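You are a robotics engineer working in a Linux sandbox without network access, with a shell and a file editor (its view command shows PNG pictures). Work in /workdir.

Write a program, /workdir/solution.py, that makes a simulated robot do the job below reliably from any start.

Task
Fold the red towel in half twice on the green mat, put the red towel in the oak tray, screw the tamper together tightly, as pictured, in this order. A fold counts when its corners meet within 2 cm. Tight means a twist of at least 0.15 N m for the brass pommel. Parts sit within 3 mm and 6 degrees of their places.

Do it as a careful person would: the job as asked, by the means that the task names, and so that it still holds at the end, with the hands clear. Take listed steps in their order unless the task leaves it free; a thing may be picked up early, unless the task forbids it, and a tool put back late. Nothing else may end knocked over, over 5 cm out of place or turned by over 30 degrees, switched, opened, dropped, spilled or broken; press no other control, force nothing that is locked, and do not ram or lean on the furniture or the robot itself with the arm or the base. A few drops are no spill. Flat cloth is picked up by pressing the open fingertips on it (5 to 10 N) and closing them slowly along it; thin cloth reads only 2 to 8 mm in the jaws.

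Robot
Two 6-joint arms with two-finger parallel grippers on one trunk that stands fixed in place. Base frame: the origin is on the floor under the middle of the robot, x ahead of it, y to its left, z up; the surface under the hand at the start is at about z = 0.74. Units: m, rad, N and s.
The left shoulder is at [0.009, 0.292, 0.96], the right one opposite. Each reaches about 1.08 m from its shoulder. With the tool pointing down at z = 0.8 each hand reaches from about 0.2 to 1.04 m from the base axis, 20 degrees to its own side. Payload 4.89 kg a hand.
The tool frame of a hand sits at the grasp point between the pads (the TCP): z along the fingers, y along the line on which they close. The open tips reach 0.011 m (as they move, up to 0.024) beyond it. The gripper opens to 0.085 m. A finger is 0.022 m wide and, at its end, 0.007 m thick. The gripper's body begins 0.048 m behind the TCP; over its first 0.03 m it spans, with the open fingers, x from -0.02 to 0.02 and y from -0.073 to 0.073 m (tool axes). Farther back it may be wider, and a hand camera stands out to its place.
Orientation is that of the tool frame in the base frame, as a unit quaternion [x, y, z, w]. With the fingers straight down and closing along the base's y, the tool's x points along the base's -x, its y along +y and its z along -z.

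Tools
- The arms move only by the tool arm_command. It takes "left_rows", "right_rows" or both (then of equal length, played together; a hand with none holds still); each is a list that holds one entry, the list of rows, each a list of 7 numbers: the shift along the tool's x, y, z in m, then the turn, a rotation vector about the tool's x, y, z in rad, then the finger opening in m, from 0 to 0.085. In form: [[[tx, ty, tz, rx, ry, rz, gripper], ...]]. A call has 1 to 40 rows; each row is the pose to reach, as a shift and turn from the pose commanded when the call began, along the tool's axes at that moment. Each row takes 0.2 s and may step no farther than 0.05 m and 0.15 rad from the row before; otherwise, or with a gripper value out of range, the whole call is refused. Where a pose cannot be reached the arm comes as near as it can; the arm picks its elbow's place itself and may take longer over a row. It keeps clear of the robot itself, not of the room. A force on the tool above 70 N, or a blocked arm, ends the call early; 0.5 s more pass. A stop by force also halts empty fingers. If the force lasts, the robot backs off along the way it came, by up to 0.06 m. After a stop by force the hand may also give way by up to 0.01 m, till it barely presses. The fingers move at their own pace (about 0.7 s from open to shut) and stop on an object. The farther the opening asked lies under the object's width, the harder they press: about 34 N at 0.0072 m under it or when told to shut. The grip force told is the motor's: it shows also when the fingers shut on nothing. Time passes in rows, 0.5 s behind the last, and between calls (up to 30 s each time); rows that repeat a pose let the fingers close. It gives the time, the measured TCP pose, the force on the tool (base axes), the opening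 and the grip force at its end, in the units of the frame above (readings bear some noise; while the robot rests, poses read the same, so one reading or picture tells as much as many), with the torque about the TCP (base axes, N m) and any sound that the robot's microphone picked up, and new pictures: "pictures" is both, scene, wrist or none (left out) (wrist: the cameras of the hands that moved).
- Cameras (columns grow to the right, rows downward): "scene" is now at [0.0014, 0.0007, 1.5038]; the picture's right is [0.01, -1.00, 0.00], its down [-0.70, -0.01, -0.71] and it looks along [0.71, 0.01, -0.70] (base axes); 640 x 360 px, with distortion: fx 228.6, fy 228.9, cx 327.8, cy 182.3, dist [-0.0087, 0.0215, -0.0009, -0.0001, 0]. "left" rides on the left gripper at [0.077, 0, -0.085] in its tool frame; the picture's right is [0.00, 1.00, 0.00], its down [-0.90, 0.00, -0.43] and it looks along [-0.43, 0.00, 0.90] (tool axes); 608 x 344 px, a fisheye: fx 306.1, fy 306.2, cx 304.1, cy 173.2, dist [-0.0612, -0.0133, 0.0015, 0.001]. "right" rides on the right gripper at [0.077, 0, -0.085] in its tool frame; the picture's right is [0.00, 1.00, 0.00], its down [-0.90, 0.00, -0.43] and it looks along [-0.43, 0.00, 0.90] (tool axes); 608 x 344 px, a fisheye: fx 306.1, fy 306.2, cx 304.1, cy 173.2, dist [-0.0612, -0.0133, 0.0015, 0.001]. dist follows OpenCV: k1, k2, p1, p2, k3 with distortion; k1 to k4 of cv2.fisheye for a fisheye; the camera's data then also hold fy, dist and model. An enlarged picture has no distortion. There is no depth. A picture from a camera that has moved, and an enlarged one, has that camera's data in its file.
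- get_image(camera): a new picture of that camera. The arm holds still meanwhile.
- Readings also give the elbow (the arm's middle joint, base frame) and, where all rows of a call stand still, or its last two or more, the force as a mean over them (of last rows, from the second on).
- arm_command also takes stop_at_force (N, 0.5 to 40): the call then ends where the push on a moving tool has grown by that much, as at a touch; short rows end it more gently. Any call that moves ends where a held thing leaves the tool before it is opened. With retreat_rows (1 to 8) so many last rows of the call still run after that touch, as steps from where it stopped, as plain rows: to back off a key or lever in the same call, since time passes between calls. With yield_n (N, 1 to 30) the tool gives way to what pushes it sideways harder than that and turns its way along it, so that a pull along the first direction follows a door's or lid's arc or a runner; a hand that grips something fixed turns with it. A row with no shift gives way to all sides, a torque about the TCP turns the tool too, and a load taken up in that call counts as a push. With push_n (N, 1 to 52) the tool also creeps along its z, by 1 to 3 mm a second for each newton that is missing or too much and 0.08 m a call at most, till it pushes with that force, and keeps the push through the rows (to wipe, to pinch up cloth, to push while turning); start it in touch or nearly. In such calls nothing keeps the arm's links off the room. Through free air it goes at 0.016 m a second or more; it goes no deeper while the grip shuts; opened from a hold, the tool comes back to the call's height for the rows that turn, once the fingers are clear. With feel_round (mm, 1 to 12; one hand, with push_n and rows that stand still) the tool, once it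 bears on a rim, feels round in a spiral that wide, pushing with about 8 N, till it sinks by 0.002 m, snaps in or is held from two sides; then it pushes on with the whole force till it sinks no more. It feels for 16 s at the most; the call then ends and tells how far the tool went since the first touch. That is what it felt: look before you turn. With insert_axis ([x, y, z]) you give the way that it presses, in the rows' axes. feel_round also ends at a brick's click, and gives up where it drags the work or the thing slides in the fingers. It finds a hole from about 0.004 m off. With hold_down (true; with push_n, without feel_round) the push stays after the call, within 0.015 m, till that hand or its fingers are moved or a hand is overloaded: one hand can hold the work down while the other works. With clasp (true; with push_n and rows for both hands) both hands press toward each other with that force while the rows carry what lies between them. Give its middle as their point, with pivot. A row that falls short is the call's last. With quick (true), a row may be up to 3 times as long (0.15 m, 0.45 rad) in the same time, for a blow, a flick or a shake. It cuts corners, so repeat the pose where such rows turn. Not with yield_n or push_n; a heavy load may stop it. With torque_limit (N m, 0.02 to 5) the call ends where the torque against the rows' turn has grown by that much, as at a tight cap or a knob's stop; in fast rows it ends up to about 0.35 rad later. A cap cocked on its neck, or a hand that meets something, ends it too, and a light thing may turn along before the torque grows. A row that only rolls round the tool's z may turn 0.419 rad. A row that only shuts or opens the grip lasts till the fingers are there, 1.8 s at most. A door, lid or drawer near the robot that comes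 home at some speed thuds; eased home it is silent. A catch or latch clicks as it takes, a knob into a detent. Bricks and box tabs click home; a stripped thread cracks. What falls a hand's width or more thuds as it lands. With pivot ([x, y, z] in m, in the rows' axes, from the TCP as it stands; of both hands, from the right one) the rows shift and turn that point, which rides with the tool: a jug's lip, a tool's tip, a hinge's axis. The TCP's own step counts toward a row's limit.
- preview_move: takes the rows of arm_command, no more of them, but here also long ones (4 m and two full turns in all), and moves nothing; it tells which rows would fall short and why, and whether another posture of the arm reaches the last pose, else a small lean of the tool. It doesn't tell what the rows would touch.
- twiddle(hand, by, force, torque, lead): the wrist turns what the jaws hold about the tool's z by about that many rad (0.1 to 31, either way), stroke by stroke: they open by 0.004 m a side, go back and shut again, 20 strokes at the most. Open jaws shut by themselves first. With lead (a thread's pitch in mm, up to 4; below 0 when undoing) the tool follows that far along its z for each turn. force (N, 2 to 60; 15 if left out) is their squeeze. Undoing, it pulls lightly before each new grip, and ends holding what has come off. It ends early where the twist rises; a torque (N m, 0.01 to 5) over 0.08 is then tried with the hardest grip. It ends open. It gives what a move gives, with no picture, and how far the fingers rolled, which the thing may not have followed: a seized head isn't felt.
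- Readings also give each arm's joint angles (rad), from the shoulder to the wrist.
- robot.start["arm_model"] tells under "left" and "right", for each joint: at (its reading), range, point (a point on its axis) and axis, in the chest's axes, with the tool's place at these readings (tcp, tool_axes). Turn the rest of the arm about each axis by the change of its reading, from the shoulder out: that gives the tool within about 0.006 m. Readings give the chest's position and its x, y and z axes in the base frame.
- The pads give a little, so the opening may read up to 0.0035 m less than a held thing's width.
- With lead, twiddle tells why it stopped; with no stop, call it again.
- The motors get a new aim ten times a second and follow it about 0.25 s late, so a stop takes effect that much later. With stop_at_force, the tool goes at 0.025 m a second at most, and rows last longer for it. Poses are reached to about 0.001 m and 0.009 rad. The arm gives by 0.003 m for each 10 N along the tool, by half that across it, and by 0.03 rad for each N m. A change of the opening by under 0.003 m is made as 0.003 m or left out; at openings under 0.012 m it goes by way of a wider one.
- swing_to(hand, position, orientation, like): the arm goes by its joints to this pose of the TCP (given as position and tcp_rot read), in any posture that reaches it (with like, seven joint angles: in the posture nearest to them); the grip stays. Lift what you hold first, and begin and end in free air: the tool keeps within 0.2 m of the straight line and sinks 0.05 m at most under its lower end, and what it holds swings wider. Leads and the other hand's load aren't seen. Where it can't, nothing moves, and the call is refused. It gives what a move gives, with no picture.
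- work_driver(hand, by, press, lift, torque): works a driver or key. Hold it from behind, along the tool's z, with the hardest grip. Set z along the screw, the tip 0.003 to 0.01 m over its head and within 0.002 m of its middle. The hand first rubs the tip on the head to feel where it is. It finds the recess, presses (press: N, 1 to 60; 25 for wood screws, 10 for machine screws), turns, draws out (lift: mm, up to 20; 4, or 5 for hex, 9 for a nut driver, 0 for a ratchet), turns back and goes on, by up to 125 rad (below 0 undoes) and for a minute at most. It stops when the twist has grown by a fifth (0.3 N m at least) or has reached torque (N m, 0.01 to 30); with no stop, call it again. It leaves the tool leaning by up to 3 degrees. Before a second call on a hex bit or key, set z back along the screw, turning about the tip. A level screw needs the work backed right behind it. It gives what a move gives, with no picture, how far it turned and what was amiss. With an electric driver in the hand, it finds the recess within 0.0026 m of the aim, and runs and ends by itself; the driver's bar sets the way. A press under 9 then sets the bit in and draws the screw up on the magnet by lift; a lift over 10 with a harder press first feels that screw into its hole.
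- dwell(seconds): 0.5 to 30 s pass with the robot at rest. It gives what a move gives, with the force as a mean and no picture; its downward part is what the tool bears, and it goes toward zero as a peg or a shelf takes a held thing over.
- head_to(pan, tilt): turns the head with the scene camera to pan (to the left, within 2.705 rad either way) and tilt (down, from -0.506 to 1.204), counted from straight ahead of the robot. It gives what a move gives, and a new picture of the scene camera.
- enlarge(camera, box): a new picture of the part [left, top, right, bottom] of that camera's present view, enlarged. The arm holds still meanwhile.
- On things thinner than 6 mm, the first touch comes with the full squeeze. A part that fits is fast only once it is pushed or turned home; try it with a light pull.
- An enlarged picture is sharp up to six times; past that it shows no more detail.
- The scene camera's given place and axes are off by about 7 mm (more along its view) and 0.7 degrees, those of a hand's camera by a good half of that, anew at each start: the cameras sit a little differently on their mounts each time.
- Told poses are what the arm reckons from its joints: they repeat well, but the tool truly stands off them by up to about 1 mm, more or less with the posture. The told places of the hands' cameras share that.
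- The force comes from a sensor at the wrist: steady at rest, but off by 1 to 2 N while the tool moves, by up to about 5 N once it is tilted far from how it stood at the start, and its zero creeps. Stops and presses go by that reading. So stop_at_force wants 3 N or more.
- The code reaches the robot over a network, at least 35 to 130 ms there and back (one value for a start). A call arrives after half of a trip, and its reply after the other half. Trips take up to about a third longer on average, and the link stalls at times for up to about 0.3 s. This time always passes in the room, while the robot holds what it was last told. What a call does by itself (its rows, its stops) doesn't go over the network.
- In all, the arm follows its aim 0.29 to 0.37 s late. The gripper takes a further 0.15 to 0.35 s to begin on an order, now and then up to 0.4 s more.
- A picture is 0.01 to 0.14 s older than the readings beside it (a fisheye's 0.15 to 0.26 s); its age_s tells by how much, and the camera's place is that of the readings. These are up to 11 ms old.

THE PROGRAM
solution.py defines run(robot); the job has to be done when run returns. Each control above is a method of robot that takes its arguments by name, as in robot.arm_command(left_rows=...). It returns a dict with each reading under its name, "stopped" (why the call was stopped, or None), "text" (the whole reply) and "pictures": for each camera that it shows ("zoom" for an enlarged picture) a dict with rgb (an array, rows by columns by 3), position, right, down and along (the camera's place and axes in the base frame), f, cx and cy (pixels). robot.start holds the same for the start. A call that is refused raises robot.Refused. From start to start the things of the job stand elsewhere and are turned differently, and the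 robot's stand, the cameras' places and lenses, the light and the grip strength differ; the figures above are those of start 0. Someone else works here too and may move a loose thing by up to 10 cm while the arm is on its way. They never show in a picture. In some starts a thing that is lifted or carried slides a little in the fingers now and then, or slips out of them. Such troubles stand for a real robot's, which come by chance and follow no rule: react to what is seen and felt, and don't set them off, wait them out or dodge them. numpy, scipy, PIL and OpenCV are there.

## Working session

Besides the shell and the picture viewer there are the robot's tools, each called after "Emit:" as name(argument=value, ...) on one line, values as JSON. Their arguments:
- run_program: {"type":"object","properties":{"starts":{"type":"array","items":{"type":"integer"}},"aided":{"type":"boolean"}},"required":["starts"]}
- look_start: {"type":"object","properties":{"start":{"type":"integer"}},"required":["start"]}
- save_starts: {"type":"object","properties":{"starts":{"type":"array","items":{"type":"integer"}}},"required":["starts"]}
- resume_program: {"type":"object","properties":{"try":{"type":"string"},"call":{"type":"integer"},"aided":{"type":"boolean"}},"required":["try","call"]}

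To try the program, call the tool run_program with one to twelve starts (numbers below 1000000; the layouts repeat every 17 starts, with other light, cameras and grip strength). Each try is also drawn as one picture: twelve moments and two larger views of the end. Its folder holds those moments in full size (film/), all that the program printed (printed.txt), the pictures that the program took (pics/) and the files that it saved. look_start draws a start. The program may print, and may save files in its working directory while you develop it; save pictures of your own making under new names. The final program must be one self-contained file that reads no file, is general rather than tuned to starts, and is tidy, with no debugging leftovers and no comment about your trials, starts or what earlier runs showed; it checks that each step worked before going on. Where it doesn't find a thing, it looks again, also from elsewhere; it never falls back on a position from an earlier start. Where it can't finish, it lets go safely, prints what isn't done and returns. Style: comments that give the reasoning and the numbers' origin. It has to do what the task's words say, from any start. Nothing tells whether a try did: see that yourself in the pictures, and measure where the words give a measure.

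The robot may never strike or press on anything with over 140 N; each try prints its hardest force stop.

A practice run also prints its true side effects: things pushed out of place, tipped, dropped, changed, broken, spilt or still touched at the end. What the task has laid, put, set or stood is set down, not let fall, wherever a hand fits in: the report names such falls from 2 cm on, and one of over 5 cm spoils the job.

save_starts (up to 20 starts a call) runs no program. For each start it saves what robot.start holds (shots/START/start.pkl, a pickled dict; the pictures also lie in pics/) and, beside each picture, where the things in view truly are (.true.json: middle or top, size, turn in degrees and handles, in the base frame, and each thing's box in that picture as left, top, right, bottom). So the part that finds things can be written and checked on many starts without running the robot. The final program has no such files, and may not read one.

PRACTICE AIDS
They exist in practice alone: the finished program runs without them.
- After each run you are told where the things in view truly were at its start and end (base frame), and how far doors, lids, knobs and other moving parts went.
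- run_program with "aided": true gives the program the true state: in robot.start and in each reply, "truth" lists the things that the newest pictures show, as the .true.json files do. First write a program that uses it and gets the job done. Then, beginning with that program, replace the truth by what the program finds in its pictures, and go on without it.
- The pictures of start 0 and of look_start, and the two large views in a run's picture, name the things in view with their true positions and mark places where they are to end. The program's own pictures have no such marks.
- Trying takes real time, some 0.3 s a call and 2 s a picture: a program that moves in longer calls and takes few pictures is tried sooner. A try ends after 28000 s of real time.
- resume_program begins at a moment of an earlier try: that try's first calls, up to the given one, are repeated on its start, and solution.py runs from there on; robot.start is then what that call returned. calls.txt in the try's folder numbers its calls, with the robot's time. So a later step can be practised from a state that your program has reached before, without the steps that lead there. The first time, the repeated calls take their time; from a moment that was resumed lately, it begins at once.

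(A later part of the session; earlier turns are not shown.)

View /tmp/c.png

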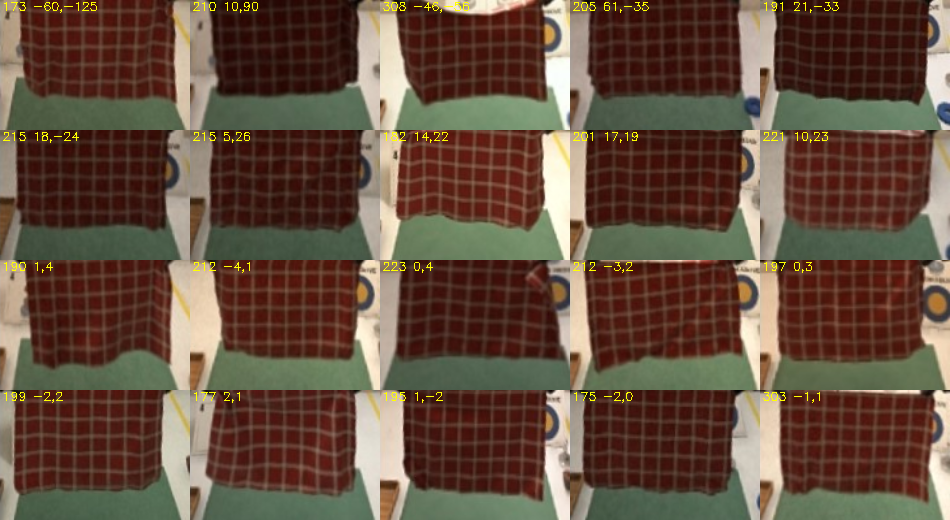

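```bash
cd /workdir/dev; ls; wc -l a_head.py [b-z]_*.py; cat strip.py; cat go.sh
```

```text
a_head.py
accept.py
b_motion.py
base0.py
bias.py
blunt.py
c_cam.py
carry.py
carry2.py
cases.txt
claims
corners.py
cover.py
crop.py
ctest.py
ctest2.py
ctest3.py
d_cell.py
dbg.py
droop.py
e_look.py
exp1.py
exp10.txt
exp11.txt
exp12.txt
exp13.txt
exp14.txt
exp15.txt
exp16.txt
exp17.txt
exp18.txt
exp19.txt
exp2.py
exp20.txt
exp21.txt
exp3.txt
exp4.txt
exp5.txt
exp6.txt
exp7.txt
exp7_lib.txt
exp8.txt
exp8_lib.txt
exp9.txt
exp9_lib.txt
exputil.py
f1.py
f_cloth.py
faces.py
flops.py
g_spread.py
gauge.py
go.sh
h_fold.py
hang.py
hooks.py
kin.py
ktest.py
layers.py
looks.py
means.py
mirror.py
mont.py
near.py
off.py
old
outcomes.py
over.py
p_parts.py
pat.py
pinches.py
plib.py
poltest.py
pred.py
ptest.py
ptest2.py
ptest3.py
ptest4.py
ptest5.py
ptop.py
ptop2.py
ptop3.py
ptray.py
q_tamper.py
reg10.py
reg11.py
reg12.py
reg13.py
reg14.py
reg15.py
reg16.py
reg17.py
reg18.py
reg19.py
reg2.py
reg3.py
reg4.py
reg5.py
reg6.py
reg7.py
reg8.py
reg9.py
regress.py
rounds.py
seq2.py
short.py
show.sh
split.py
stage2.py
stages.py
strip.py
stripes.py
strips.py
t_lib.txt
tools.py
tops.py
truth.py
types.py_
variants.txt
vis0.py
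weak.py
widths.py
x_common.txt
z_run.py
zz.txt
    64 a_head.py
   157 b_motion.py
    69 c_cam.py
   172 d_cell.py
   208 e_look.py
   165 f_cloth.py
   220 g_spread.py
   270 h_fold.py
   180 p_parts.py
   401 q_tamper.py
    29 z_run.py
  1935 total
import re,glob,os,subprocess
os.chdir('/workdir/dev')
out=[]
for f in ['a_head.py']+sorted(glob.glob('[b-z]_*.py')):
    lines=[l for l in open(f).read().split('\n') if not re.match(r'\s*(if .*: )?(LOG|TW|SAVE|KEEP|MARK|ST|SEEN|wzoom)\(',l) and '> CAP' not in l]
    out.append('\n'.join(lines).strip('\n'))
s='\n\n\n'.join(out)+'\n'
assert not re.search(r'\b(LOG|TW|SAVE|KEEP|MARK|ST|SEEN|VAR|CAP|TRUE|_TRUTH|wzoom)\b',s)
open('/workdir/solution.py','w').write(s)
print(len(s.split('\n')),'lines; longest',max(map(len,s.split('\n'))), 'over 130:',sum(len(l)>130 for l in s.split('\n')),'over 120:',sum(len(l)>120 for l in s.split('\n')))
#!/bin/bash
cd /workdir/dev; cat x_common.txt "$@" > zz.txt; cd ..; ./build.sh zz.txt
```

```bash
cd /workdir/dev; cat a_head.py b_motion.py c_cam.py d_cell.py
```

```text
"""Folds the red towel twice on the green mat, lays it in the oak tray and screws the tamper together.

The hands first survey the mat, which also shows how their cameras truly sit. The towel is spread until it
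measures as an open one, folded while it hangs from both hands, folded over once more on the mat and laid in
the tray. The tamper is then built on the emptied mat: collar, walnut grip and pommel go over the disc's stud,
and the pommel is tightened while the left hand holds the collar. Each stage is checked by sight or touch
and done anew if it went wrong. Units are m, rad, N and s, in the base frame.
"""
import contextlib
import copy
import functools
import itertools

import cv2
import numpy as np
from scipy import ndimage, optimize, stats
from scipy.spatial.transform import Rotation as Rot

HANDS = ("left", "right")
SIDE = {"left": 1.0, "right": -1.0}          # sign of y on each hand's own side
OTHER = {"left": "right", "right": "left"}
UP = np.array([0.0, 0.0, 1.0])


class Trouble(Exception):
    """A step cannot be finished; the text says why."""


class Mishap(Trouble):
    """An attempt went wrong in a way that a fresh attempt can mend."""


def unit(v):
    v = np.asarray(v, float)
    return v / (np.linalg.norm(v) + 1e-12)


def wrap(angle, period=2 * np.pi):
    return (angle + period / 2) % period - period / 2


def heading(v):
    return float(np.arctan2(v[1], v[0]))


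def bearing(angle):
    return np.array([np.cos(angle), np.sin(angle)])


def at(xy, z):
    return np.array([xy[0], xy[1], z], float)


def grid(xs, ys):
    return np.stack(np.meshgrid(xs, ys), -1).reshape(-1, 2)


def down(yaw=0.0, nod=0.0):
    """Fingers down. At yaw 0 they close along the base's y and the camera is on the robot's
    side. nod swings the fingers away from the camera about their closing line, so both
    fingertips stay equally high."""
    return Rot.from_rotvec([0, 0, yaw]) * Rot.from_quat([0, 1, 0, 0]) * Rot.from_rotvec([0, -nod, 0])


# ---------------------------------------------------------------------------- motion

class ArmModel:
    """Kinematics from robot.start["arm_model"], to pick poses that the arm can reach."""

    def __init__(self, model, chest):
        self.used = [i for i, a in enumerate(model["axis"]) if np.linalg.norm(a) > 0.5]
        self.home = np.array(model["at"])[self.used]
        self.limits = np.array(model["range"])[self.used]
        self.points = np.array(model["point"])[self.used] + chest
        self.axes = np.array([unit(model["axis"][i]) for i in self.used])
        self.tcp = np.array(model["tcp"]) + chest
        self.tool = Rot.from_matrix(np.array(model["tool_axes"]).T).as_matrix()

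    def forward(self, q):
        turn, shift, points, axes = np.eye(3), np.zeros(3), [], []
        for own, point, axis in zip(Rot.from_rotvec(self.axes * (q - self.home)[:, None]).as_matrix(),
                                    self.points, self.axes):
            points.append(turn @ point + shift)
            axes.append(turn @ axis)
            shift = shift + turn @ (point - own @ point)
            turn = turn @ own
        return turn @ self.tcp + shift, turn @ self.tool, np.array(points), np.array(axes)

    def reaches(self, position, rot, bend=0.3):
        """True if the pose is reached in the start's posture with the elbow bent by `bend`."""
        q, goal = self.home.copy(), rot.as_matrix()
        for _ in range(30):
            tcp, tool, points, axes = self.forward(q)
            error = np.r_[position - tcp, 0.3 * Rot.from_matrix(goal @ tool.T).as_rotvec()]
            if np.linalg.norm(error) < 5e-4:
                return q[2] > bend and abs(q[4]) > 0.35 and abs(q[5]) < self.limits[5, 1] - 0.1
            jac = np.vstack([np.cross(axes, tcp - points).T, 0.3 * axes.T])
            step = np.linalg.solve(jac.T @ jac + 1e-4 * np.eye(6), jac.T @ error)
            q = np.clip(q + step * min(1.0, 0.5 / np.abs(step).max()), *self.limits.T)
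        return False


class Arms:
    """Moves both hands to poses in the base frame and keeps track of what was commanded."""

    def __init__(self, robot):
        self.robot, self.reply = robot, robot.start
        chest = np.array(self.reply["chest position"])
        self.model = {h: ArmModel(self.reply["arm_model"][h], chest) for h in HANDS}
        self.pos = {h: self.measured(h)[0] for h in HANDS}
        self.rot = {h: self.measured(h)[1] for h in HANDS}
        self.gap = {h: min(0.085, self.width(h)) for h in HANDS}

    def measured(self, hand):
        return np.array(self.reply[hand + "_position"]), Rot.from_quat(self.reply[hand + "_tcp_rot"])

    def width(self, hand):
        return self.reply[hand + "_width"]

    def force(self, hand):
        return np.array(self.reply.get(hand + "_mean force", self.reply[hand + "_wrist_force"]))

    def take_reply(self, reply):
        """After a stop or a press the commanded pose is no longer the last row: where the
        reading differs by more than the arm's accuracy (1 mm, 0.009 rad), go by the reading."""
        self.reply = reply
        for hand in HANDS:
            pos, rot = self.measured(hand)
            if np.linalg.norm(pos - self.pos[hand]) > 0.0015:
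                self.pos[hand] = pos
            if (rot.inv() * self.rot[hand]).magnitude() > 0.012:
                self.rot[hand] = rot
        return reply

    def rows(self, paths):
        return {h + "_rows": [[np.r_[self.rot[h].inv().apply(p - self.pos[h]), (self.rot[h].inv() * r).as_rotvec(), g].tolist()
                               for p, r, g in path]] for h, path in paths.items()}

    def play(self, paths, **options):
        """paths: for each hand equally many (position, rotation, opening), one a row."""
        for first in range(0, len(next(iter(paths.values()))), 40):
            part = {h: path[first:first + 40] for h, path in paths.items()}
            reply = self.robot.arm_command(**self.rows(part), **options)
            for hand, path in part.items():
                self.pos[hand], self.rot[hand], self.gap[hand] = path[-1]
            if self.take_reply(reply)["stopped"]:
                if 'as was asked' not in reply['stopped'] and 'left the tool' not in reply['stopped']: LOG('HARDSTOP', reply['clock'], reply['stopped'][:150])
                break
        return self.reply

    def paths(self, waypoints, step=0.045):
        """Straight lines through waypoints, each {hand: (position, rotation, opening)}; None
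        keeps a value. The hands arrive together. Rows may step 0.05 m and 0.15 rad at most."""
        hands = {h for w in waypoints for h in w}
        now = {h: (self.pos[h], self.rot[h], self.gap[h]) for h in hands}
        paths = {h: [] for h in hands}
        for waypoint in waypoints:
            goal = {h: tuple(old if new is None else new for new, old in
                             zip(waypoint.get(h, (None,) * 3), now[h])) for h in hands}
            shift = {h: np.asarray(goal[h][0], float) - now[h][0] for h in hands}
            turn = {h: (now[h][1].inv() * goal[h][1]).as_rotvec() for h in hands}
            count = max(1, *(int(np.ceil(max(np.linalg.norm(shift[h]) / step, np.linalg.norm(turn[h]) / 0.145)))
                             for h in hands))
            for h in hands:
                paths[h] += [(now[h][0] + shift[h] * k, now[h][1] * Rot.from_rotvec(turn[h] * k), goal[h][2])
                             for k in np.arange(1, count + 1) / count]
                now[h] = paths[h][-1]
        return paths

    def follow(self, *waypoints, step=0.045, settle=0, **options):
        return self.play({h: p + p[-1:] * settle for h, p in self.paths(waypoints, step).items()}, **options)

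    def free(self, *waypoints):
        """Asks the robot whether it can go this way without meeting itself or falling short."""
        paths = {h: p[::-1][::1 + len(p) // 41][::-1] for h, p in self.paths(waypoints).items()}
        text = self.robot.preview_move(**self.rows(paths))["text"]
        if "fall short" in text: LOG('   preview:', text[:150])
        return "fall short" not in text

    def way(self, goal, *then):
        """How the hands get to their poses: together, or one after the other if they would meet."""
        singly = [{h: pose} for h, pose in goal.items()]
        return next((way for way in ([goal], singly, singly[::-1]) if self.free(*way, *then)), None)

    def draw_back(self):
        """Each hand goes up and to its own side, as soon as the other leaves it room."""
        for hand in HANDS * 2:
            raised = at(self.pos[hand], max(self.pos[hand][2], 0.92))
            aside = {hand: self.pose(hand, [0.65, SIDE[hand] * 0.33, 1.0], -SIDE[hand] * 0.8)}
            for via in (raised, raised + [0, SIDE[hand] * 0.1, 0], raised + [-0.1, 0, 0.05]):
                if self.free({hand: (via, None, None)}, aside):
                    self.follow({hand: (via, None, None)}, aside)
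                    break

    def arrive(self, goal, **options):
        way = self.way(goal)
        if not way:
            self.draw_back()
            way = self.way(goal)
        if not way:
            raise Mishap("the hands could not get there")
        return self.follow(*way, **options)

    def go(self, hand, position=None, rot=None, gap=None, **options):
        return self.follow({hand: (position, rot, gap)}, **options)

    def leaning(self, hand, position, yaw=0.0, least=0.0):
        """The most upright rotation that reaches there: leaning the fingers away from the
        shoulder brings the wrist nearer to it."""
        away = unit(np.asarray(position)[:2] - self.model[hand].points[0][:2])
        for lean in np.arange(least, 1.5, 0.08):
            rot = Rot.from_rotvec(lean * np.array([away[1], -away[0], 0])) * down(yaw)
            if self.model[hand].reaches(position, rot, 0.4):
                break
        return rot

    def pose(self, hand, position, yaw=0.0, gap=None):
        position = np.asarray(position, float)
        return position, self.leaning(hand, position, yaw), gap


# ---------------------------------------------------------------------------- cameras

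class View:
    """A picture with its camera: maps between base-frame points and pixels."""

    def __init__(self, picture):
        self.rgb = picture["rgb"]
        self.origin = np.array(picture["position"], float)
        self.axes = np.array([picture["right"], picture["down"], picture["along"]], float)
        self.focal = np.array([picture["f"], picture.get("fy", picture["f"])])
        self.centre = np.array([picture["cx"], picture["cy"]])
        self.dist = np.array(picture.get("dist", np.zeros(5)), float)
        self.fisheye = picture.get("model") == "fisheye"

    def remounted(self, tool, error):
        """The same picture from a camera shifted and turned by `error`, given in the tool's axes."""
        view = copy.copy(self)
        view.origin = self.origin + tool.apply(error[:3])
        view.axes = Rot.from_rotvec(tool.apply(error[3:])).apply(self.axes)
        return view

    def pixels(self, points):
        x, y, z = np.moveaxis((np.asarray(points, float) - self.origin) @ self.axes.T, -1, 0)
        k = self.dist
        if self.fisheye:
            r = np.hypot(x, y) + 1e-12
            t = np.arctan2(r, z)
            s = t * (1 + k[0] * t ** 2 + k[1] * t ** 4 + k[2] * t ** 6 + k[3] * t ** 8) / r
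            u, v = x * s, y * s
        else:
            x, y = x / np.maximum(z, 1e-3), y / np.maximum(z, 1e-3)
            r2 = x * x + y * y
            s = 1 + k[0] * r2 + k[1] * r2 ** 2 + k[4] * r2 ** 3
            u = x * s + 2 * k[2] * x * y + k[3] * (r2 + 2 * x * x)
            v = y * s + k[2] * (r2 + 2 * y * y) + 2 * k[3] * x * y
        return np.stack([u, v], -1) * self.focal + self.centre

    def rays(self, pixels):
        flat = ((np.asarray(pixels, float).reshape(-1, 1, 2) - self.centre) / self.focal)
        undo = cv2.fisheye.undistortPoints if self.fisheye else cv2.undistortPoints
        flat = undo(flat, np.eye(3), self.dist).reshape(-1, 2)
        rays = np.c_[flat, np.ones(len(flat))] @ self.axes
        return (rays / np.linalg.norm(rays, axis=1)[:, None]).reshape(np.shape(pixels)[:-1] + (3,))

    def on_level(self, pixels, z):
        rays = self.rays(pixels)
        return self.origin + rays * ((z - self.origin[2]) / rays[..., 2:])

    def sample(self, points, image=None):
        uv = self.pixels(points).astype(np.float32)
        return cv2.remap(self.rgb if image is None else image, uv[..., 0], uv[..., 1], cv2.INTER_LINEAR)


class Plan:
    """A grid on a level plane, as seen from above: rows run toward the robot, columns to its right."""

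    def __init__(self, centre, half, z, res=0.001):
        self.corner, self.res, self.z = np.asarray(centre[:2]) + half, res, z
        rows, cols = np.meshgrid(*(np.arange(int(2 * h / res) + 1) for h in half), indexing="ij")
        self.xy = self.corner - np.stack([rows, cols], -1) * res
        self.points = np.concatenate([self.xy, np.full(rows.shape + (1,), z)], -1)

    def to_xy(self, col_row):
        return self.corner - np.asarray(col_row, float)[..., ::-1] * self.res

    def to_cell(self, xy):
        return ((self.corner - np.asarray(xy)[..., :2]) / self.res)[..., ::-1]




# ---------------------------------------------------------------------------- the work place

TABLE = 0.74            # height of the table, from the task
MAT = TABLE + 0.002     # the mat is a thin sheet on it


def chroma(rgb, blur=0.7):
    """ln(R/G) and ln(B/G): they depend little on shade, and a colour cast only shifts them."""
    logs = np.log(cv2.GaussianBlur(rgb.astype(np.float32), (0, 0), blur) + 3)
    return logs[..., 0] - logs[..., 1], logs[..., 2] - logs[..., 1]


def is_green(rgb):
    """The mat's green exceeds its red and blue by 14 % or more; white things stay under 5 %."""
    return np.maximum(*chroma(rgb, 1.0)) < -0.07


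def disk(radius):
    return cv2.getStructuringElement(cv2.MORPH_ELLIPSE, (2 * radius + 1,) * 2)


def morph(mask, operation, radius):
    return cv2.morphologyEx(mask.astype(np.uint8), operation, disk(radius)) > 0


def largest(mask):
    labels, count = ndimage.label(mask)
    return labels == 1 + np.bincount(labels.ravel())[1:].argmax() if count else mask


class Rectangle:
    """A level rectangle; `half` holds its half sides along `yaw` (within 45 degrees of x) and across."""

    def __init__(self, centre, half, yaw):
        self.centre, self.half, self.yaw = np.array(centre, float), np.array(half, float), yaw
        self.axes = np.array([bearing(yaw), bearing(yaw + np.pi / 2)])

    @classmethod
    def around(cls, points):
        centre, size, degrees = cv2.minAreaRect(np.asarray(points, np.float32) * 1000)
        yaw = wrap(np.radians(degrees), np.pi / 2)
        swapped = round((np.radians(degrees) - yaw) / (np.pi / 2)) % 2
        return cls(np.array(centre) / 1000, np.array(size[::-1] if swapped else size) / 2000, yaw)

    def point(self, along, across):
        return self.centre + np.stack(np.broadcast_arrays(along, across), -1) @ self.axes

    def local(self, xy):
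        return (np.asarray(xy)[..., :2] - self.centre) @ self.axes.T

    def depth(self, xy):
        """How far inside the rim these points are."""
        return (self.half - np.abs(self.local(xy))).min(-1)


class Cell:
    """The robot at its table: knows the mat, and where the hand cameras truly sit."""

    def __init__(self, robot):
        self.robot, self.arms = robot, Arms(robot)
        self.mount = {h: np.zeros(6) for h in HANDS}
        self.mat = self.front = None

    def view(self, hand, picture=None):
        picture = picture or self.robot.get_image(camera=hand)["pictures"][hand]
        return View(picture).remounted(self.arms.measured(hand)[1], self.mount[hand])

    def head_view(self, box=None):
        """The head's picture, or an enlarged part of it, turned so that it agrees with the hands about the mat."""
        reply = self.robot.enlarge(camera="scene", box=box) if box else self.robot.get_image(camera="scene")
        return View(reply["pictures"]["zoom" if box else "scene"]).remounted(Rot.identity(), self.mount["head"])

    def spot_mat(self):
        """Roughly, with the head; if need be with the hands drawn aside and the head turned."""
        head = View(self.robot.start["pictures"]["scene"])
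        for pan in (0.0, 0.4, -0.4):
            if mat := green_patch([head]):
                return mat, head
            self.arms.follow({h: self.arms.pose(h, [0.5, SIDE[h] * 0.45, TABLE + 0.3]) for h in HANDS})
            head = View(self.robot.head_to(pan=pan, tilt=0.78)["pictures"]["scene"])
        raise Trouble("the green mat is not to be seen")

    def survey(self):
        """The hand cameras are some 4 mm and 0.4 degrees off their told mounts. The mat's rim
        must come out the same from every pose, which gives both the mounts and the mat."""
        arms, (rough, head), shots = self.arms, self.spot_mat(), []
        mat = rough
        for along, across, height, yaw in ((0.03, 0.17, 0.25, 3.0), (-0.04, 0.15, 0.22, 1.5), (-0.05, 0.17, 0.30, 0)) * 2:
            reply = arms.follow({h: arms.pose(h, at(mat.point(along, SIDE[h] * across), MAT + height),
                                              -SIDE[h] * yaw, 0.085) for h in HANDS}, settle=2, pictures="wrist")
            shots += [(h, View(reply["pictures"][h]), arms.measured(h)[1]) for h in HANDS]
            if yaw == 0:
                mat = green_patch([view for _, view, _ in shots]) or mat
                if fit := fit_mat_and_mounts(mat, shots):
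                    break
        else:
            raise Trouble("the hand cameras do not show the mat's rim")
        self.mat, self.mount = fit
        seen, true = (unit(at(m.centre, MAT) - head.origin) for m in (rough, self.mat))
        self.mount["head"] = np.r_[0, 0, 0, np.cross(seen, true)]
        self.front = table_front(self.mat, [view.remounted(tool, self.mount[h]) for h, view, tool in shots[-2:]])
        LOG('mat', self.mat.centre, self.mat.half * 2, self.mat.yaw, 'front', self.front, 'true', TRUE(self.robot.start, 'green mat'))
        LOG('mount', *[self.mount[h] * 1000 for h in (*HANDS, 'head')]); LOG('rough', rough.centre, rough.half * 2, mat.centre, mat.half * 2)


def green_patch(views):
    """The rectangle around the mat's green, or None if less than half a towel's area of it shows."""
    plan = Plan([0.8, 0.0], np.array([0.5, 0.8]), MAT, 0.004)
    green = largest(np.any([morph(is_green(view.sample(plan.points)), cv2.MORPH_OPEN, 2) for view in views], 0))
    return Rectangle.around(plan.xy[green]) if green.sum() * plan.res ** 2 > 0.04 else None


def rim_pixels(view, mat, reach):
    """Pixels on the mat's rim, sought within `reach` of where `mat` has it, with the rim's side."""
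    steps, found = np.arange(-reach, reach, 0.0005), []
    for axis in (0, 1):
        for sign in (-1, 1):
            normal = sign * mat.axes[axis]
            starts = mat.centre + normal * mat.half[axis] + np.outer(
                np.linspace(-0.93, 0.93, 40) * mat.half[1 - axis], mat.axes[1 - axis])
            points = np.concatenate([starts[:, None] + steps[:, None] * normal,
                                     np.full((40, len(steps), 1), MAT)], -1)
            for line, rgb in zip(points, view.sample(points)):
                green = is_green(rgb[None])[0]
                rise = ndimage.gaussian_filter1d(rgb[:, 0].astype(float), 2, order=1)
                k = 12 + rise[12:-12].argmax()
                # Green inside and a far brighter, neutral table outside: not the towel or a finger.
                if green[k - 12:k - 8].all() and rgb[k + 10].min() > min(1.25 * rgb[k - 10].max(), 245):
                    weight = np.maximum(rise[k - 6:k + 7] - 0.3 * rise[k], 0) + 1e-9
                    found.append(np.r_[view.pixels(np.average(line[k - 6:k + 7], 0, weight)), axis, sign])
    return np.array(found).reshape(-1, 4)


def fit_mat_and_mounts(mat, shots):
    """None unless all four sides of the rim were seen."""
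    spread = np.tile([0.004] * 3 + [0.007] * 3, 2)
    x = np.r_[np.zeros(12), mat.centre, mat.half, mat.yaw]

    def unpack(x):
        return Rectangle(x[12:14], x[14:16], x[16]), dict(zip(HANDS, x[:12].reshape(2, 6)))

    def misfit(x, rims):
        mat, mount = unpack(x)
        errors = [x[:12] / spread]
        for (hand, view, tool), rim in zip(shots, rims):
            if len(rim):
                local = mat.local(view.remounted(tool, mount[hand]).on_level(rim[:, :2], MAT))
                axis = rim[:, 2].astype(int)
                errors.append((local[np.arange(len(rim)), axis] * rim[:, 3] - mat.half[axis]) / 0.001)
        return np.concatenate(errors)

    for reach in (0.035, 0.012):
        mat, mount = unpack(x)
        rims = [rim_pixels(view.remounted(tool, mount[hand]), mat, reach) for hand, view, tool in shots]
        sides = np.unique(np.concatenate(rims)[:, 2:], axis=0, return_counts=True)[1]
        if len(sides) < 4 or sides.min() < 15:
            return None
        x = optimize.least_squares(misfit, x, args=(rims,), loss="soft_l1", x_scale=0.001).x
    LOG('rim', [len(r) for r in rims], np.percentile(np.abs(misfit(x, rims)[12:]), [50, 90, 99]))
    return unpack(x)


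def table_front(mat, views):
    """The table's front edge, in the mat's `along`: where the white before the mat falls off most steeply.
    The median along the edge leaves out glare on the floor. The rounded edge darkens 1 mm before its end."""
    along = -mat.half[0] - np.arange(0.008, 0.15, 0.001)
    xy = mat.point(along[:, None], np.linspace(-1.2, 1.2, 25) * mat.half[1])
    points = np.concatenate([xy, np.full(xy.shape[:2] + (1,), TABLE)], -1)
    white = np.max([view.sample(points).min(-1) for view in views], 0)
    return along[ndimage.gaussian_filter1d(np.median(white, 1), 1.5, order=1).argmin()] - 0.001
```

```bash
cd /workdir/dev; cat e_look.py f_cloth.py
```

```text
# ---------------------------------------------------------------------------- seeing the towel

LONG, SHORT = 0.357, 0.247      # the towel's sides, measured on the mat
STRIPES = 0.04                  # the spacing of its stripes
OFF_CENTRE = 0.0037             # how far the middle stripes lie from its middle, both ways
NEAR, FAR = -1, 1


def mat_tint(rgb):
    green = is_green(rgb)
    return [np.median(c[green]) if green.any() else -0.2 for c in chroma(rgb)]


def tints(rgb, reference=None):
    """Chroma less the mat's own. The towel's red then reads (1.1, 0.05), its cream stripes and the
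    white table about (0.3, 0.15), the oak (0.57, -0.26)."""
    return np.array(chroma(rgb)) - np.reshape(mat_tint(rgb if reference is None else reference), (2, 1, 1))


class Tip:
    """A place on the towel's outline; `corner` (0 to 1) is how much it looks like one of its own corners."""

    def __init__(self, xy, inward, corner=0.0):
        self.xy, self.inward, self.corner = xy, inward, corner


class Top:
    """The towel as one picture shows it, redrawn from straight above at 1 mm a cell."""

    def __init__(self, view, mat, across=0.0, tray=None):
        self.mat = mat
        self.plan = Plan(mat.point(0, across), mat.half + [0.08, 0.14], TRAY_FLOOR + 0.008 if tray else MAT + 0.002)
        self.rgb = view.sample(self.plan.points)
        red, blue = tints(self.rgb)
        self.cream = np.clip(1 - (red - 0.3) / 0.7, 0, 1)
        contrast = (tray or mat).depth(self.plan.xy) > 0.003        # on the white table a cream hem does not show
        cloth = blue > -0.05 if tray else (red > 0.2) | (self.rgb[..., 0] > 235)      # bright light bleaches the cream
        squares = morph((red > 0.7) & (blue > -0.15), cv2.MORPH_OPEN, 1)
        body = largest(morph(squares, cv2.MORPH_CLOSE, 9))      # bridges the stripes
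        hems = cloth & contrast & morph(body, cv2.MORPH_DILATE, 12)
        self.mask = ndimage.binary_fill_holes(largest(morph(hems | (body & (cloth | ~contrast)), cv2.MORPH_OPEN, 2)))
        self.share = self.mask.sum() * self.plan.res ** 2 / (LONG * SHORT)      # of the open towel's area
        self.shows_towel = self.share > 0.04

    def cells(self, image, xy):
        col_row = self.plan.to_cell(xy)
        return ndimage.map_coordinates(image.astype(np.float32), [col_row[..., 1], col_row[..., 0]], order=1)

    def outline(self):
        """Points 1 mm apart, counterclockwise."""
        if not self.shows_towel:
            raise Mishap("the towel is not where it was")
        contours = cv2.findContours(self.mask.astype(np.uint8), cv2.RETR_EXTERNAL, cv2.CHAIN_APPROX_NONE)[0]
        xy = ndimage.gaussian_filter1d(self.plan.to_xy(contours[0][:, 0]), 1.5, axis=0, mode="wrap")
        arc = np.r_[0, np.cumsum(np.linalg.norm(np.diff(xy, axis=0), axis=1))]
        return np.stack([np.interp(np.arange(0, arc[-1], 0.001), arc, c) for c in xy.T], -1)

    def weave(self):
        """The stripes' direction at each cell as exp(4i * angle), times their contrast."""
        smooth = cv2.GaussianBlur(self.cream, (0, 0), 1.5)
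        slope = -cv2.Sobel(smooth, cv2.CV_32F, 0, 1) - 1j * cv2.Sobel(smooth, cv2.CV_32F, 1, 0)
        return slope ** 4 / (np.abs(slope) ** 2 + 1e-9) * morph(self.mask, cv2.MORPH_ERODE, 4)

    def along_weave(self, xy, way):
        """How well the stripes at these points run along and across `way`: about 0.6 on smooth cloth if they do."""
        weave = self.cells(self.weave.real, xy) + 1j * self.cells(self.weave.imag, xy)
        return (weave * np.exp(-4j * heading(way))).real.sum() / (np.abs(weave).sum() + 1e-6)

    def stripes(self, origin, patch, way):
        """The stripes that cross `way` at these offsets from `origin`: their normal, and how far along it one lies."""
        cream, fan = self.cells(self.cream, origin + patch), bearing(heading(way) + np.arange(-0.3, 0.3, 0.01)).T
        waves = np.exp(2j * np.pi * fan @ patch.T / STRIPES) @ (cream - cream.mean())
        best = np.abs(waves).argmax()
        return fan[best], np.angle(waves[best]) / (2 * np.pi) * STRIPES

    def hem_between(self, p, q):
        """0 to 1: whether a band of cloth lies beside the line pq with its stripes along that line."""
        along = unit(q - p)
        line = p + np.arange(0, np.linalg.norm(q - p), 0.002)[:, None, None] * along
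        bands = [line + side * np.arange(0.006, 0.045, 0.002)[:, None] * [-along[1], along[0]] for side in (-1, 1)]
        return np.clip(max(self.along_weave(band, along) * self.cells(self.mask, band).mean() for band in bands) / 0.5, 0, 1)

    def tips(self):
        """Where the outline turns outward by 40 degrees or more within 15 mm either way. On a towel
        that lies nearly open 25 degrees will do, since a curled corner looks round."""
        xy, least = self.outline, 0.7 if self.share < 0.9 else 0.45
        ahead, behind = np.roll(xy, -15, 0) - xy, np.roll(xy, 15, 0) - xy
        turn = wrap(np.arctan2(*ahead.T[::-1]) - np.arctan2(*-behind.T[::-1]))
        peaks = np.flatnonzero((turn == ndimage.maximum_filter1d(turn, 31, mode="wrap")) & (turn > least))
        return [self.tip(np.roll(xy, -k, 0)) for k in peaks]

    def tip(self, outline):
        """The tip at the outline's first point. A corner has two hems at a right angle, both along the stripes."""
        hems = np.array([unit(outline[k * 30] - outline[k * 5]) for k in (1, -1)])
        patch = outline[0] + grid(*[np.arange(0, 0.04, 0.002)] * 2) @ hems
        fit = np.mean([self.along_weave(patch, hem) for hem in hems]) - 0.5 * abs(hems[0] @ hems[1])
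        return Tip(outline[0], unit(outline[20] + outline[-20] - 2 * outline[0]), np.clip(fit / 0.4 + 0.3, 0, 1))

    def edge_near(self, xy):
        """The nearest tip, else the nearest outline, or None. A raised tip is seen up to 3 cm off."""
        for points in ([tip.xy for tip in self.tips()], self.outline):
            nearest = min(points, key=lambda point: np.linalg.norm(point - xy), default=np.inf)
            if np.linalg.norm(nearest - xy) < 0.032:
                return nearest
        return None


class Sheet:
    """A four-cornered silhouette. Corners are keyed by (NEAR or FAR, hand), and lie where straight lines
    through the outline, 3 to 10 cm from the corner, meet; `blunt` is how far the cloth stays short of them."""

    def __init__(self, top):
        self.top, self.box, self.corners, self.blunt = top, Rectangle.around(top.outline), {}, {}
        on_mat = top.mat.depth(top.outline) > 0.006
        for key in itertools.product((NEAR, FAR), HANDS):
            signs = np.array([key[0], SIDE[key[1]]])
            inside, lines = self.box.half - self.box.local(top.outline) * signs, []
            for axis in (0, 1):
                near = (np.abs(inside[:, 1 - axis] - 0.065) < 0.035) & (inside[:, axis] < 0.04)
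                hem = inside[near & on_mat if (near & on_mat).sum() > 30 else near]
                lines.append(np.polyfit(hem[:, 1 - axis], hem[:, axis], 1) if len(hem) > 20 else np.zeros(2))
            slopes = np.clip([line[0] for line in lines], -0.5, 0.5)
            meet = np.linalg.solve([[1, -slopes[0]], [-slopes[1], 1]], [line[1] for line in lines])
            self.corners[key] = self.box.point(*((self.box.half - meet) * signs))
            self.blunt[key] = np.linalg.norm(top.outline - self.corners[key], axis=1).min()
        self.depths = np.array([np.linalg.norm(self.corners[FAR, h] - self.corners[NEAR, h]) for h in HANDS])
        self.widths = np.array([np.linalg.norm(self.corners[end, "left"] - self.corners[end, "right"]) for end in (NEAR, FAR)])
        LOG('  sheet', round(top.share, 3), 'box', (self.box.half * 2000).astype(int), round(self.box.yaw, 2), 'd', (self.depths * 1000).astype(int), 'w', (self.widths * 1000).astype(int), *[x for k in self.corners for x in ((self.corners[k] * 1000).astype(int), int(self.blunt[k] * 1000))])

    def measures(self, depth, width, within):
        return max(*np.abs(self.depths - depth), *np.abs(self.widths - width)) < within

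    def pattern(self):
        """Which face of the open towel is up, and whether its stripes lie to the left or right of its middle (+1 or -1).
        Turning it over changes one of their two offsets. The far hem stands up a little and looks 3.6 mm too far."""
        middle = np.mean(list(self.corners.values()), 0) - 0.0018 * self.box.axes[0]
        patch = grid(np.arange(-0.1, 0.1, 0.002), np.arange(-0.15, 0.15, 0.002)) @ self.box.axes
        LOG('  pattern', np.array([self.top.stripes(middle, patch, way)[1] for way in self.box.axes]) * 1000)
        crosswise, lengthwise = np.sign([self.top.stripes(middle, patch, way)[1] for way in self.box.axes])
        return crosswise * lengthwise, lengthwise

    def top_layer_off(self, side, lengthwise):
        """How far the top layer's near corner on that side lies from the silhouette's, by the phase of its stripes.
        That layer comes from the open towel's right half. The silhouette reaches 4 mm beyond a corner that lies well."""
        inward = np.array([[1], [-SIDE[side]]]) * self.box.axes
        patch = grid(*[np.arange(0.02, 0.1, 0.001)] * 2) @ inward
        normals, found = zip(*(self.top.stripes(self.corners[NEAR, side], patch, way) for way in inward))
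        due = np.array([LONG, SHORT]) / 2 + OFF_CENTRE * lengthwise * np.array([1, -1]) + 0.004
        LOG('  top layer', np.linalg.solve(normals, wrap(found - due, STRIPES)) * 1000)
        return np.linalg.norm(np.linalg.solve(normals, wrap(found - due, STRIPES)))

    def tip(self, end, hand):
        return Tip(self.corners[end, hand], -unit(np.array([end, SIDE[hand]]) @ self.box.axes), 1.0)


def look_down(cell, along=-0.06, across=0.0):
    """From 0.33 m a hand's camera sees a mat's area short of the fingertips; the other hand stands aside."""
    arms, mat = cell.arms, cell.mat
    hand = "left" if across >= 0 else "right"
    other = OTHER[hand]
    arms.arrive({hand: arms.pose(hand, at(mat.point(along, across + SIDE[hand] * 0.02), MAT + 0.33), 0, 0.085),
                 other: arms.pose(other, at(mat.point(-0.06, SIDE[other] * 0.3), MAT + 0.22), 0, 0.04)}, settle=1)
    top = Top(cell.view(hand), mat, across)
    KEEP(cell, top)
    return top


# ---------------------------------------------------------------------------- seeing the tray

TRAY = np.array([0.114, 0.086])     # half its outer sides, measured in pictures; its walls are 6 mm thick
TRAY_FLOOR, TRAY_RIM = TABLE + 0.006, TABLE + 0.028


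def fit_tray(view, near, reach):
    """The tray's rim within `reach` of that place, or None: oak along its inside and none along its outside.
    That holds with the towel or a finger before part of it, and not for the wooden floor."""
    plan = Plan(near, reach + np.array([0.15, 0.15]), TRAY_RIM, 0.002)
    red, blue = tints(view.sample(plan.points), view.rgb)
    oak = ((red > 0.38) & (blue < -0.08)).astype(np.float32)
    offsets, fits = Plan(np.zeros(2), np.array([0.16, 0.16]), 0, plan.res).xy, []
    for yaw in np.arange(-0.6, 0.6, 0.015):
        depth = Rectangle((0, 0), TRAY, yaw).depth(offsets)
        bands = np.clip(depth / plan.res, -1, 1) * (np.abs(depth) < 0.01)
        score = cv2.filter2D(oak, -1, (bands / bands.clip(0).sum()).astype(np.float32), borderType=cv2.BORDER_CONSTANT)
        score[np.abs(plan.xy - near).max(-1) > reach] = 0
        fits.append((score.max(), yaw, plan.xy.reshape(-1, 2)[score.argmax()]))
    score, yaw, centre = max(fits, key=lambda fit: fit[0])
    LOG('  tray', score, centre, np.degrees(yaw), 'true', _TRUTH.get('towel tray', {}).get('top'), _TRUTH.get('towel tray', {}).get('yaw')); SAVE('tray', view.rgb)
    return Rectangle(centre, TRAY, yaw) if score > 0.5 else None


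def find_tray(cell):
    """Looks over the table to the left of the mat, and last straight down on what it has found."""
    arms, places = cell.arms, [cell.mat.point(*place) for place in ((0, 0.33), (0.1, 0.42), (-0.05, 0.45), (0, 0.15))]
    for place in places:
        for _ in range(2):
            arms.arrive({"left": arms.pose("left", at(place - [0.03, 0], MAT + 0.27), 0, 0.085)}, settle=1)
            tray = fit_tray(cell.view("left"), place, 0.14)
            if tray is None:
                break
            if np.linalg.norm(tray.centre - place) < 0.06:
                return tray
            place = tray.centre
    raise Trouble("the oak tray is not to be seen")


# ---------------------------------------------------------------------------- handling cloth

TIP = 0.024     # the shut fingertips lie this far beyond the TCP


def fingertips(arms, hand):
    return arms.pos[hand] + arms.rot[hand].apply([0, 0, TIP])


def span(arms):
    return np.linalg.norm(fingertips(arms, "left") - fingertips(arms, "right"))


def tip_pose(arms, hand, point, yaw, gap=None, lean=0.0):
    """The pose that puts the fingertips at this point."""
    rot = arms.leaning(hand, np.asarray(point) + TIP * UP, yaw, lean)
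    return point - rot.apply([0, 0, TIP]), rot, gap


def finger_reach(gap):
    """How far the tips lie beyond the TCP: 0.011 m open, 0.024 m shut, on an arc in between."""
    return TIP - 0.013 * (gap / 0.085) ** 2.3


class Pinch:
    """How a hand takes an edge of cloth: one finger `depth` inside it and one just beyond it,
    closing along `inward`, with the camera turned toward `away` as far as that allows."""

    pins = 1    # the inner finger stays put while the jaws shut

    def __init__(self, cell, hand, tip, away, depth=0.034, least_nod=0.0):
        self.hand, self.edge, self.depth, self.floor, self.cost = hand, tip.xy, depth, MAT, np.inf
        self.inward, self.yaw, self.nod = tip.inward, 0.0, 0.0
        self.shift = np.zeros(2)        # where to go after a miss
        choices = []
        for skew, flip, nod in itertools.product(np.arange(-1.2, 1.21, 0.2), (0, np.pi), np.arange(least_nod, 0.7, 0.07)):
            yaw = -SIDE[hand] * 0.8 + wrap(heading(tip.inward) + np.pi / 2 + skew + flip + SIDE[hand] * 0.8)
            clear_of_cards = cell.mat.local(tip.xy - 0.12 * bearing(yaw))[0] < cell.mat.half[0] + 0.025
            if abs(yaw + SIDE[hand] * 0.8) < 2.5 and clear_of_cards:
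                choices.append((2 * abs(skew) + 2 * nod + 0.3 * (1 + bearing(yaw) @ away) ** 2, yaw, nod, skew))
        for cost, self.yaw, self.nod, skew in sorted(choices):
            self.inward = bearing(heading(tip.inward) + skew)
            if all(cell.arms.model[hand].reaches(*self.pose(lift)[:2], bend) for lift, bend in ((0, 0.3), (0.09, 0.15))):
                self.cost = cost
                break

    def over(self, xy, lift, gap, rot):
        """A nodding finger, 0.022 m wide, touches with one edge; that edge goes to the spot."""
        return at(xy, self.floor + 0.002 + lift) - rot.apply([min(0.009, 0.05 * self.nod), 0, finger_reach(gap)]), rot, gap

    def pose(self, lift=0.0):
        gap = self.depth + 0.008
        return self.over(self.edge + self.inward * (self.depth - gap / 2), lift, gap, down(self.yaw, self.nod))


class Ridge(Pinch):
    """Both fingers on the cloth, shutting evenly on a ridge that rises at the tip."""

    pins = 0

    def pose(self, lift=0.0):
        return self.over(self.edge, lift, self.depth, down(self.yaw, self.nod))


def is_clear(mat, xy, leeway=0.0):
    """Whether a finger fits beside this point: parts may touch the mat's right rim, the tray stands 19 mm
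    from its left one, and the cards 40 mm behind it."""
    local = mat.local(xy)
    return (local > [-0.012, 0.012] - mat.half - leeway).all() and (local < mat.half - [0.008, 0.004] + leeway).all()


def holds(arms, hand, least=0.0006):
    """One layer reads 1.5 mm in the jaws, a hem that is barely caught 1 mm, empty jaws under 0.4 mm."""
    return arms.gap[hand] == 0 and arms.width(hand) > least


def touch_down(arms, pose, pinches):
    """Brings the fingertips onto the cloth, gently enough to feel a part or the tray's rim in their way."""
    arms.follow({p.hand: pose(p, 0.032) for p in pinches}, settle=1)
    if arms.follow({p.hand: pose(p, 0.002) for p in pinches}, step=0.005, settle=1, stop_at_force=8)["stopped"]:
        LOG('  touched', [arms.pos[p.hand][2] - pose(p, 0)[0][2] for p in pinches])
        if max(arms.pos[p.hand][2] - pose(p, 0)[0][2] for p in pinches) > 0.016:
            raise Mishap("a finger met something beside the towel")


def gather(arms, pinches):
    """Presses the open tips on with 7 N and shuts them slowly. The hand moves along as they shut, so
    that the inner finger pins the cloth and the outer one gathers the edge against it."""
    touch_down(arms, lambda p, lift: p.pose(lift), pinches)
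    paths = {}
    for p in pinches:
        gap = arms.gap[p.hand]
        steps = np.linspace(gap, 0.014, 5)[1:]
        asked = np.r_[[gap] * 4, steps, 0, 0, 0]
        reached = np.r_[[gap] * 5, steps, 0.007, 0.003]     # the fingers lag by a row
        paths[p.hand] = [(arms.pos[p.hand] + at(p.pins * p.inward * (gap - r) / 2, 0), arms.rot[p.hand], g)
                         for g, r in zip(asked, reached)]
    arms.play(paths, push_n=7)
    arms.follow({p.hand: (arms.pos[p.hand] + 0.015 * UP, None, 0) for p in pinches}, settle=1)
    TW(arms, 'pinched')


def catch(arms, pinches, least=0.00135):
    """Tells whether all these hands got hold. A miss, or a hem barely caught, is tried again a little deeper."""
    empty = list(pinches)
    for _ in range(4):
        gather(arms, empty)
        empty = [p for p in empty if not holds(arms, p.hand, least)]
        if not empty:
            break
        for p in empty:
            p.depth, p.edge = p.depth + 0.004, p.edge + p.shift
    return not empty


def side_by_side(arms, pinches):
    """Whether the hands can get over these spots and go down on them without meeting."""
    return arms.way(*[{p.hand: p.pose(lift) for p in pinches} for lift in (0.09, 0)]) is not None


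def hover(cell, pinches):
    """Brings the hands over their spots and looks again from there, since the towel may have been moved."""
    if not all(np.isfinite(p.cost) for p in pinches):
        raise Mishap("the towel lies out of reach")
    reply = cell.arms.arrive({p.hand: p.pose(0.09) for p in pinches}, settle=2, pictures="wrist")
    return [Top(cell.view(p.hand, reply["pictures"].get(p.hand)), cell.mat) for p in pinches]


def carry(arms, *waypoints, **options):
    """Moves hands that hold cloth, and checks that they still do."""
    reply = arms.follow(*waypoints, **options)
    if not all(holds(arms, h) for h in waypoints[0]):
        TW(arms, 'SLIP')
        raise Mishap("the towel slipped out of the fingers")
    if reply["stopped"] and "stop_at_force" not in options:
        TW(arms, 'STOPPED')
        raise Mishap("a hand was stopped while it carried the towel")
    return reply


def let_go(arms, hands):
    arms.follow({h: (None, None, 0.025) for h in hands}, settle=1)
    arms.follow({h: (arms.pos[h] + 0.07 * UP, None, None) for h in hands})


def iron(arms, pinches, reach=0.07):
    """Lays curled corners flat: the inner finger pins the cloth `reach` from the corner, and the outer one
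    sweeps out to it as the jaws open. That one is tilted 3 mm clear, so as not to drag the towel."""
    def pose(p, gap, lift):
        tilt = Rot.from_rotvec(0.003 / (gap + 0.007) * np.array([-p.inward[1], p.inward[0], 0]))
        return p.over(p.edge + p.inward * (reach - gap / 2), 0.001 + lift, gap, tilt * down(p.yaw, p.nod))

    asked = np.r_[[0.013] * 4, np.linspace(0.02, reach - 0.009, 7), [reach - 0.009] * 3]
    reached = np.r_[asked[0], asked[:-1]]
    try:
        arms.arrive({p.hand: pose(p, asked[0], 0.05) for p in pinches})
    except Mishap:      # out of reach: the next look tells whether it mattered
        return
    touch_down(arms, lambda p, lift: pose(p, asked[0], lift), pinches)
    arms.play({p.hand: [(*pose(p, r, 0.002)[:2], g) for g, r in zip(asked, reached)] for p in pinches}, push_n=5)
    arms.follow(*[{p.hand: (arms.pos[p.hand] + lift, None, reach - 0.005) for p in pinches}
                  for lift in ([0, 0, 0.05], [-0.04, 0, 0.15])])        # well up, in case cloth clings
    TW(arms, 'ironed')
```

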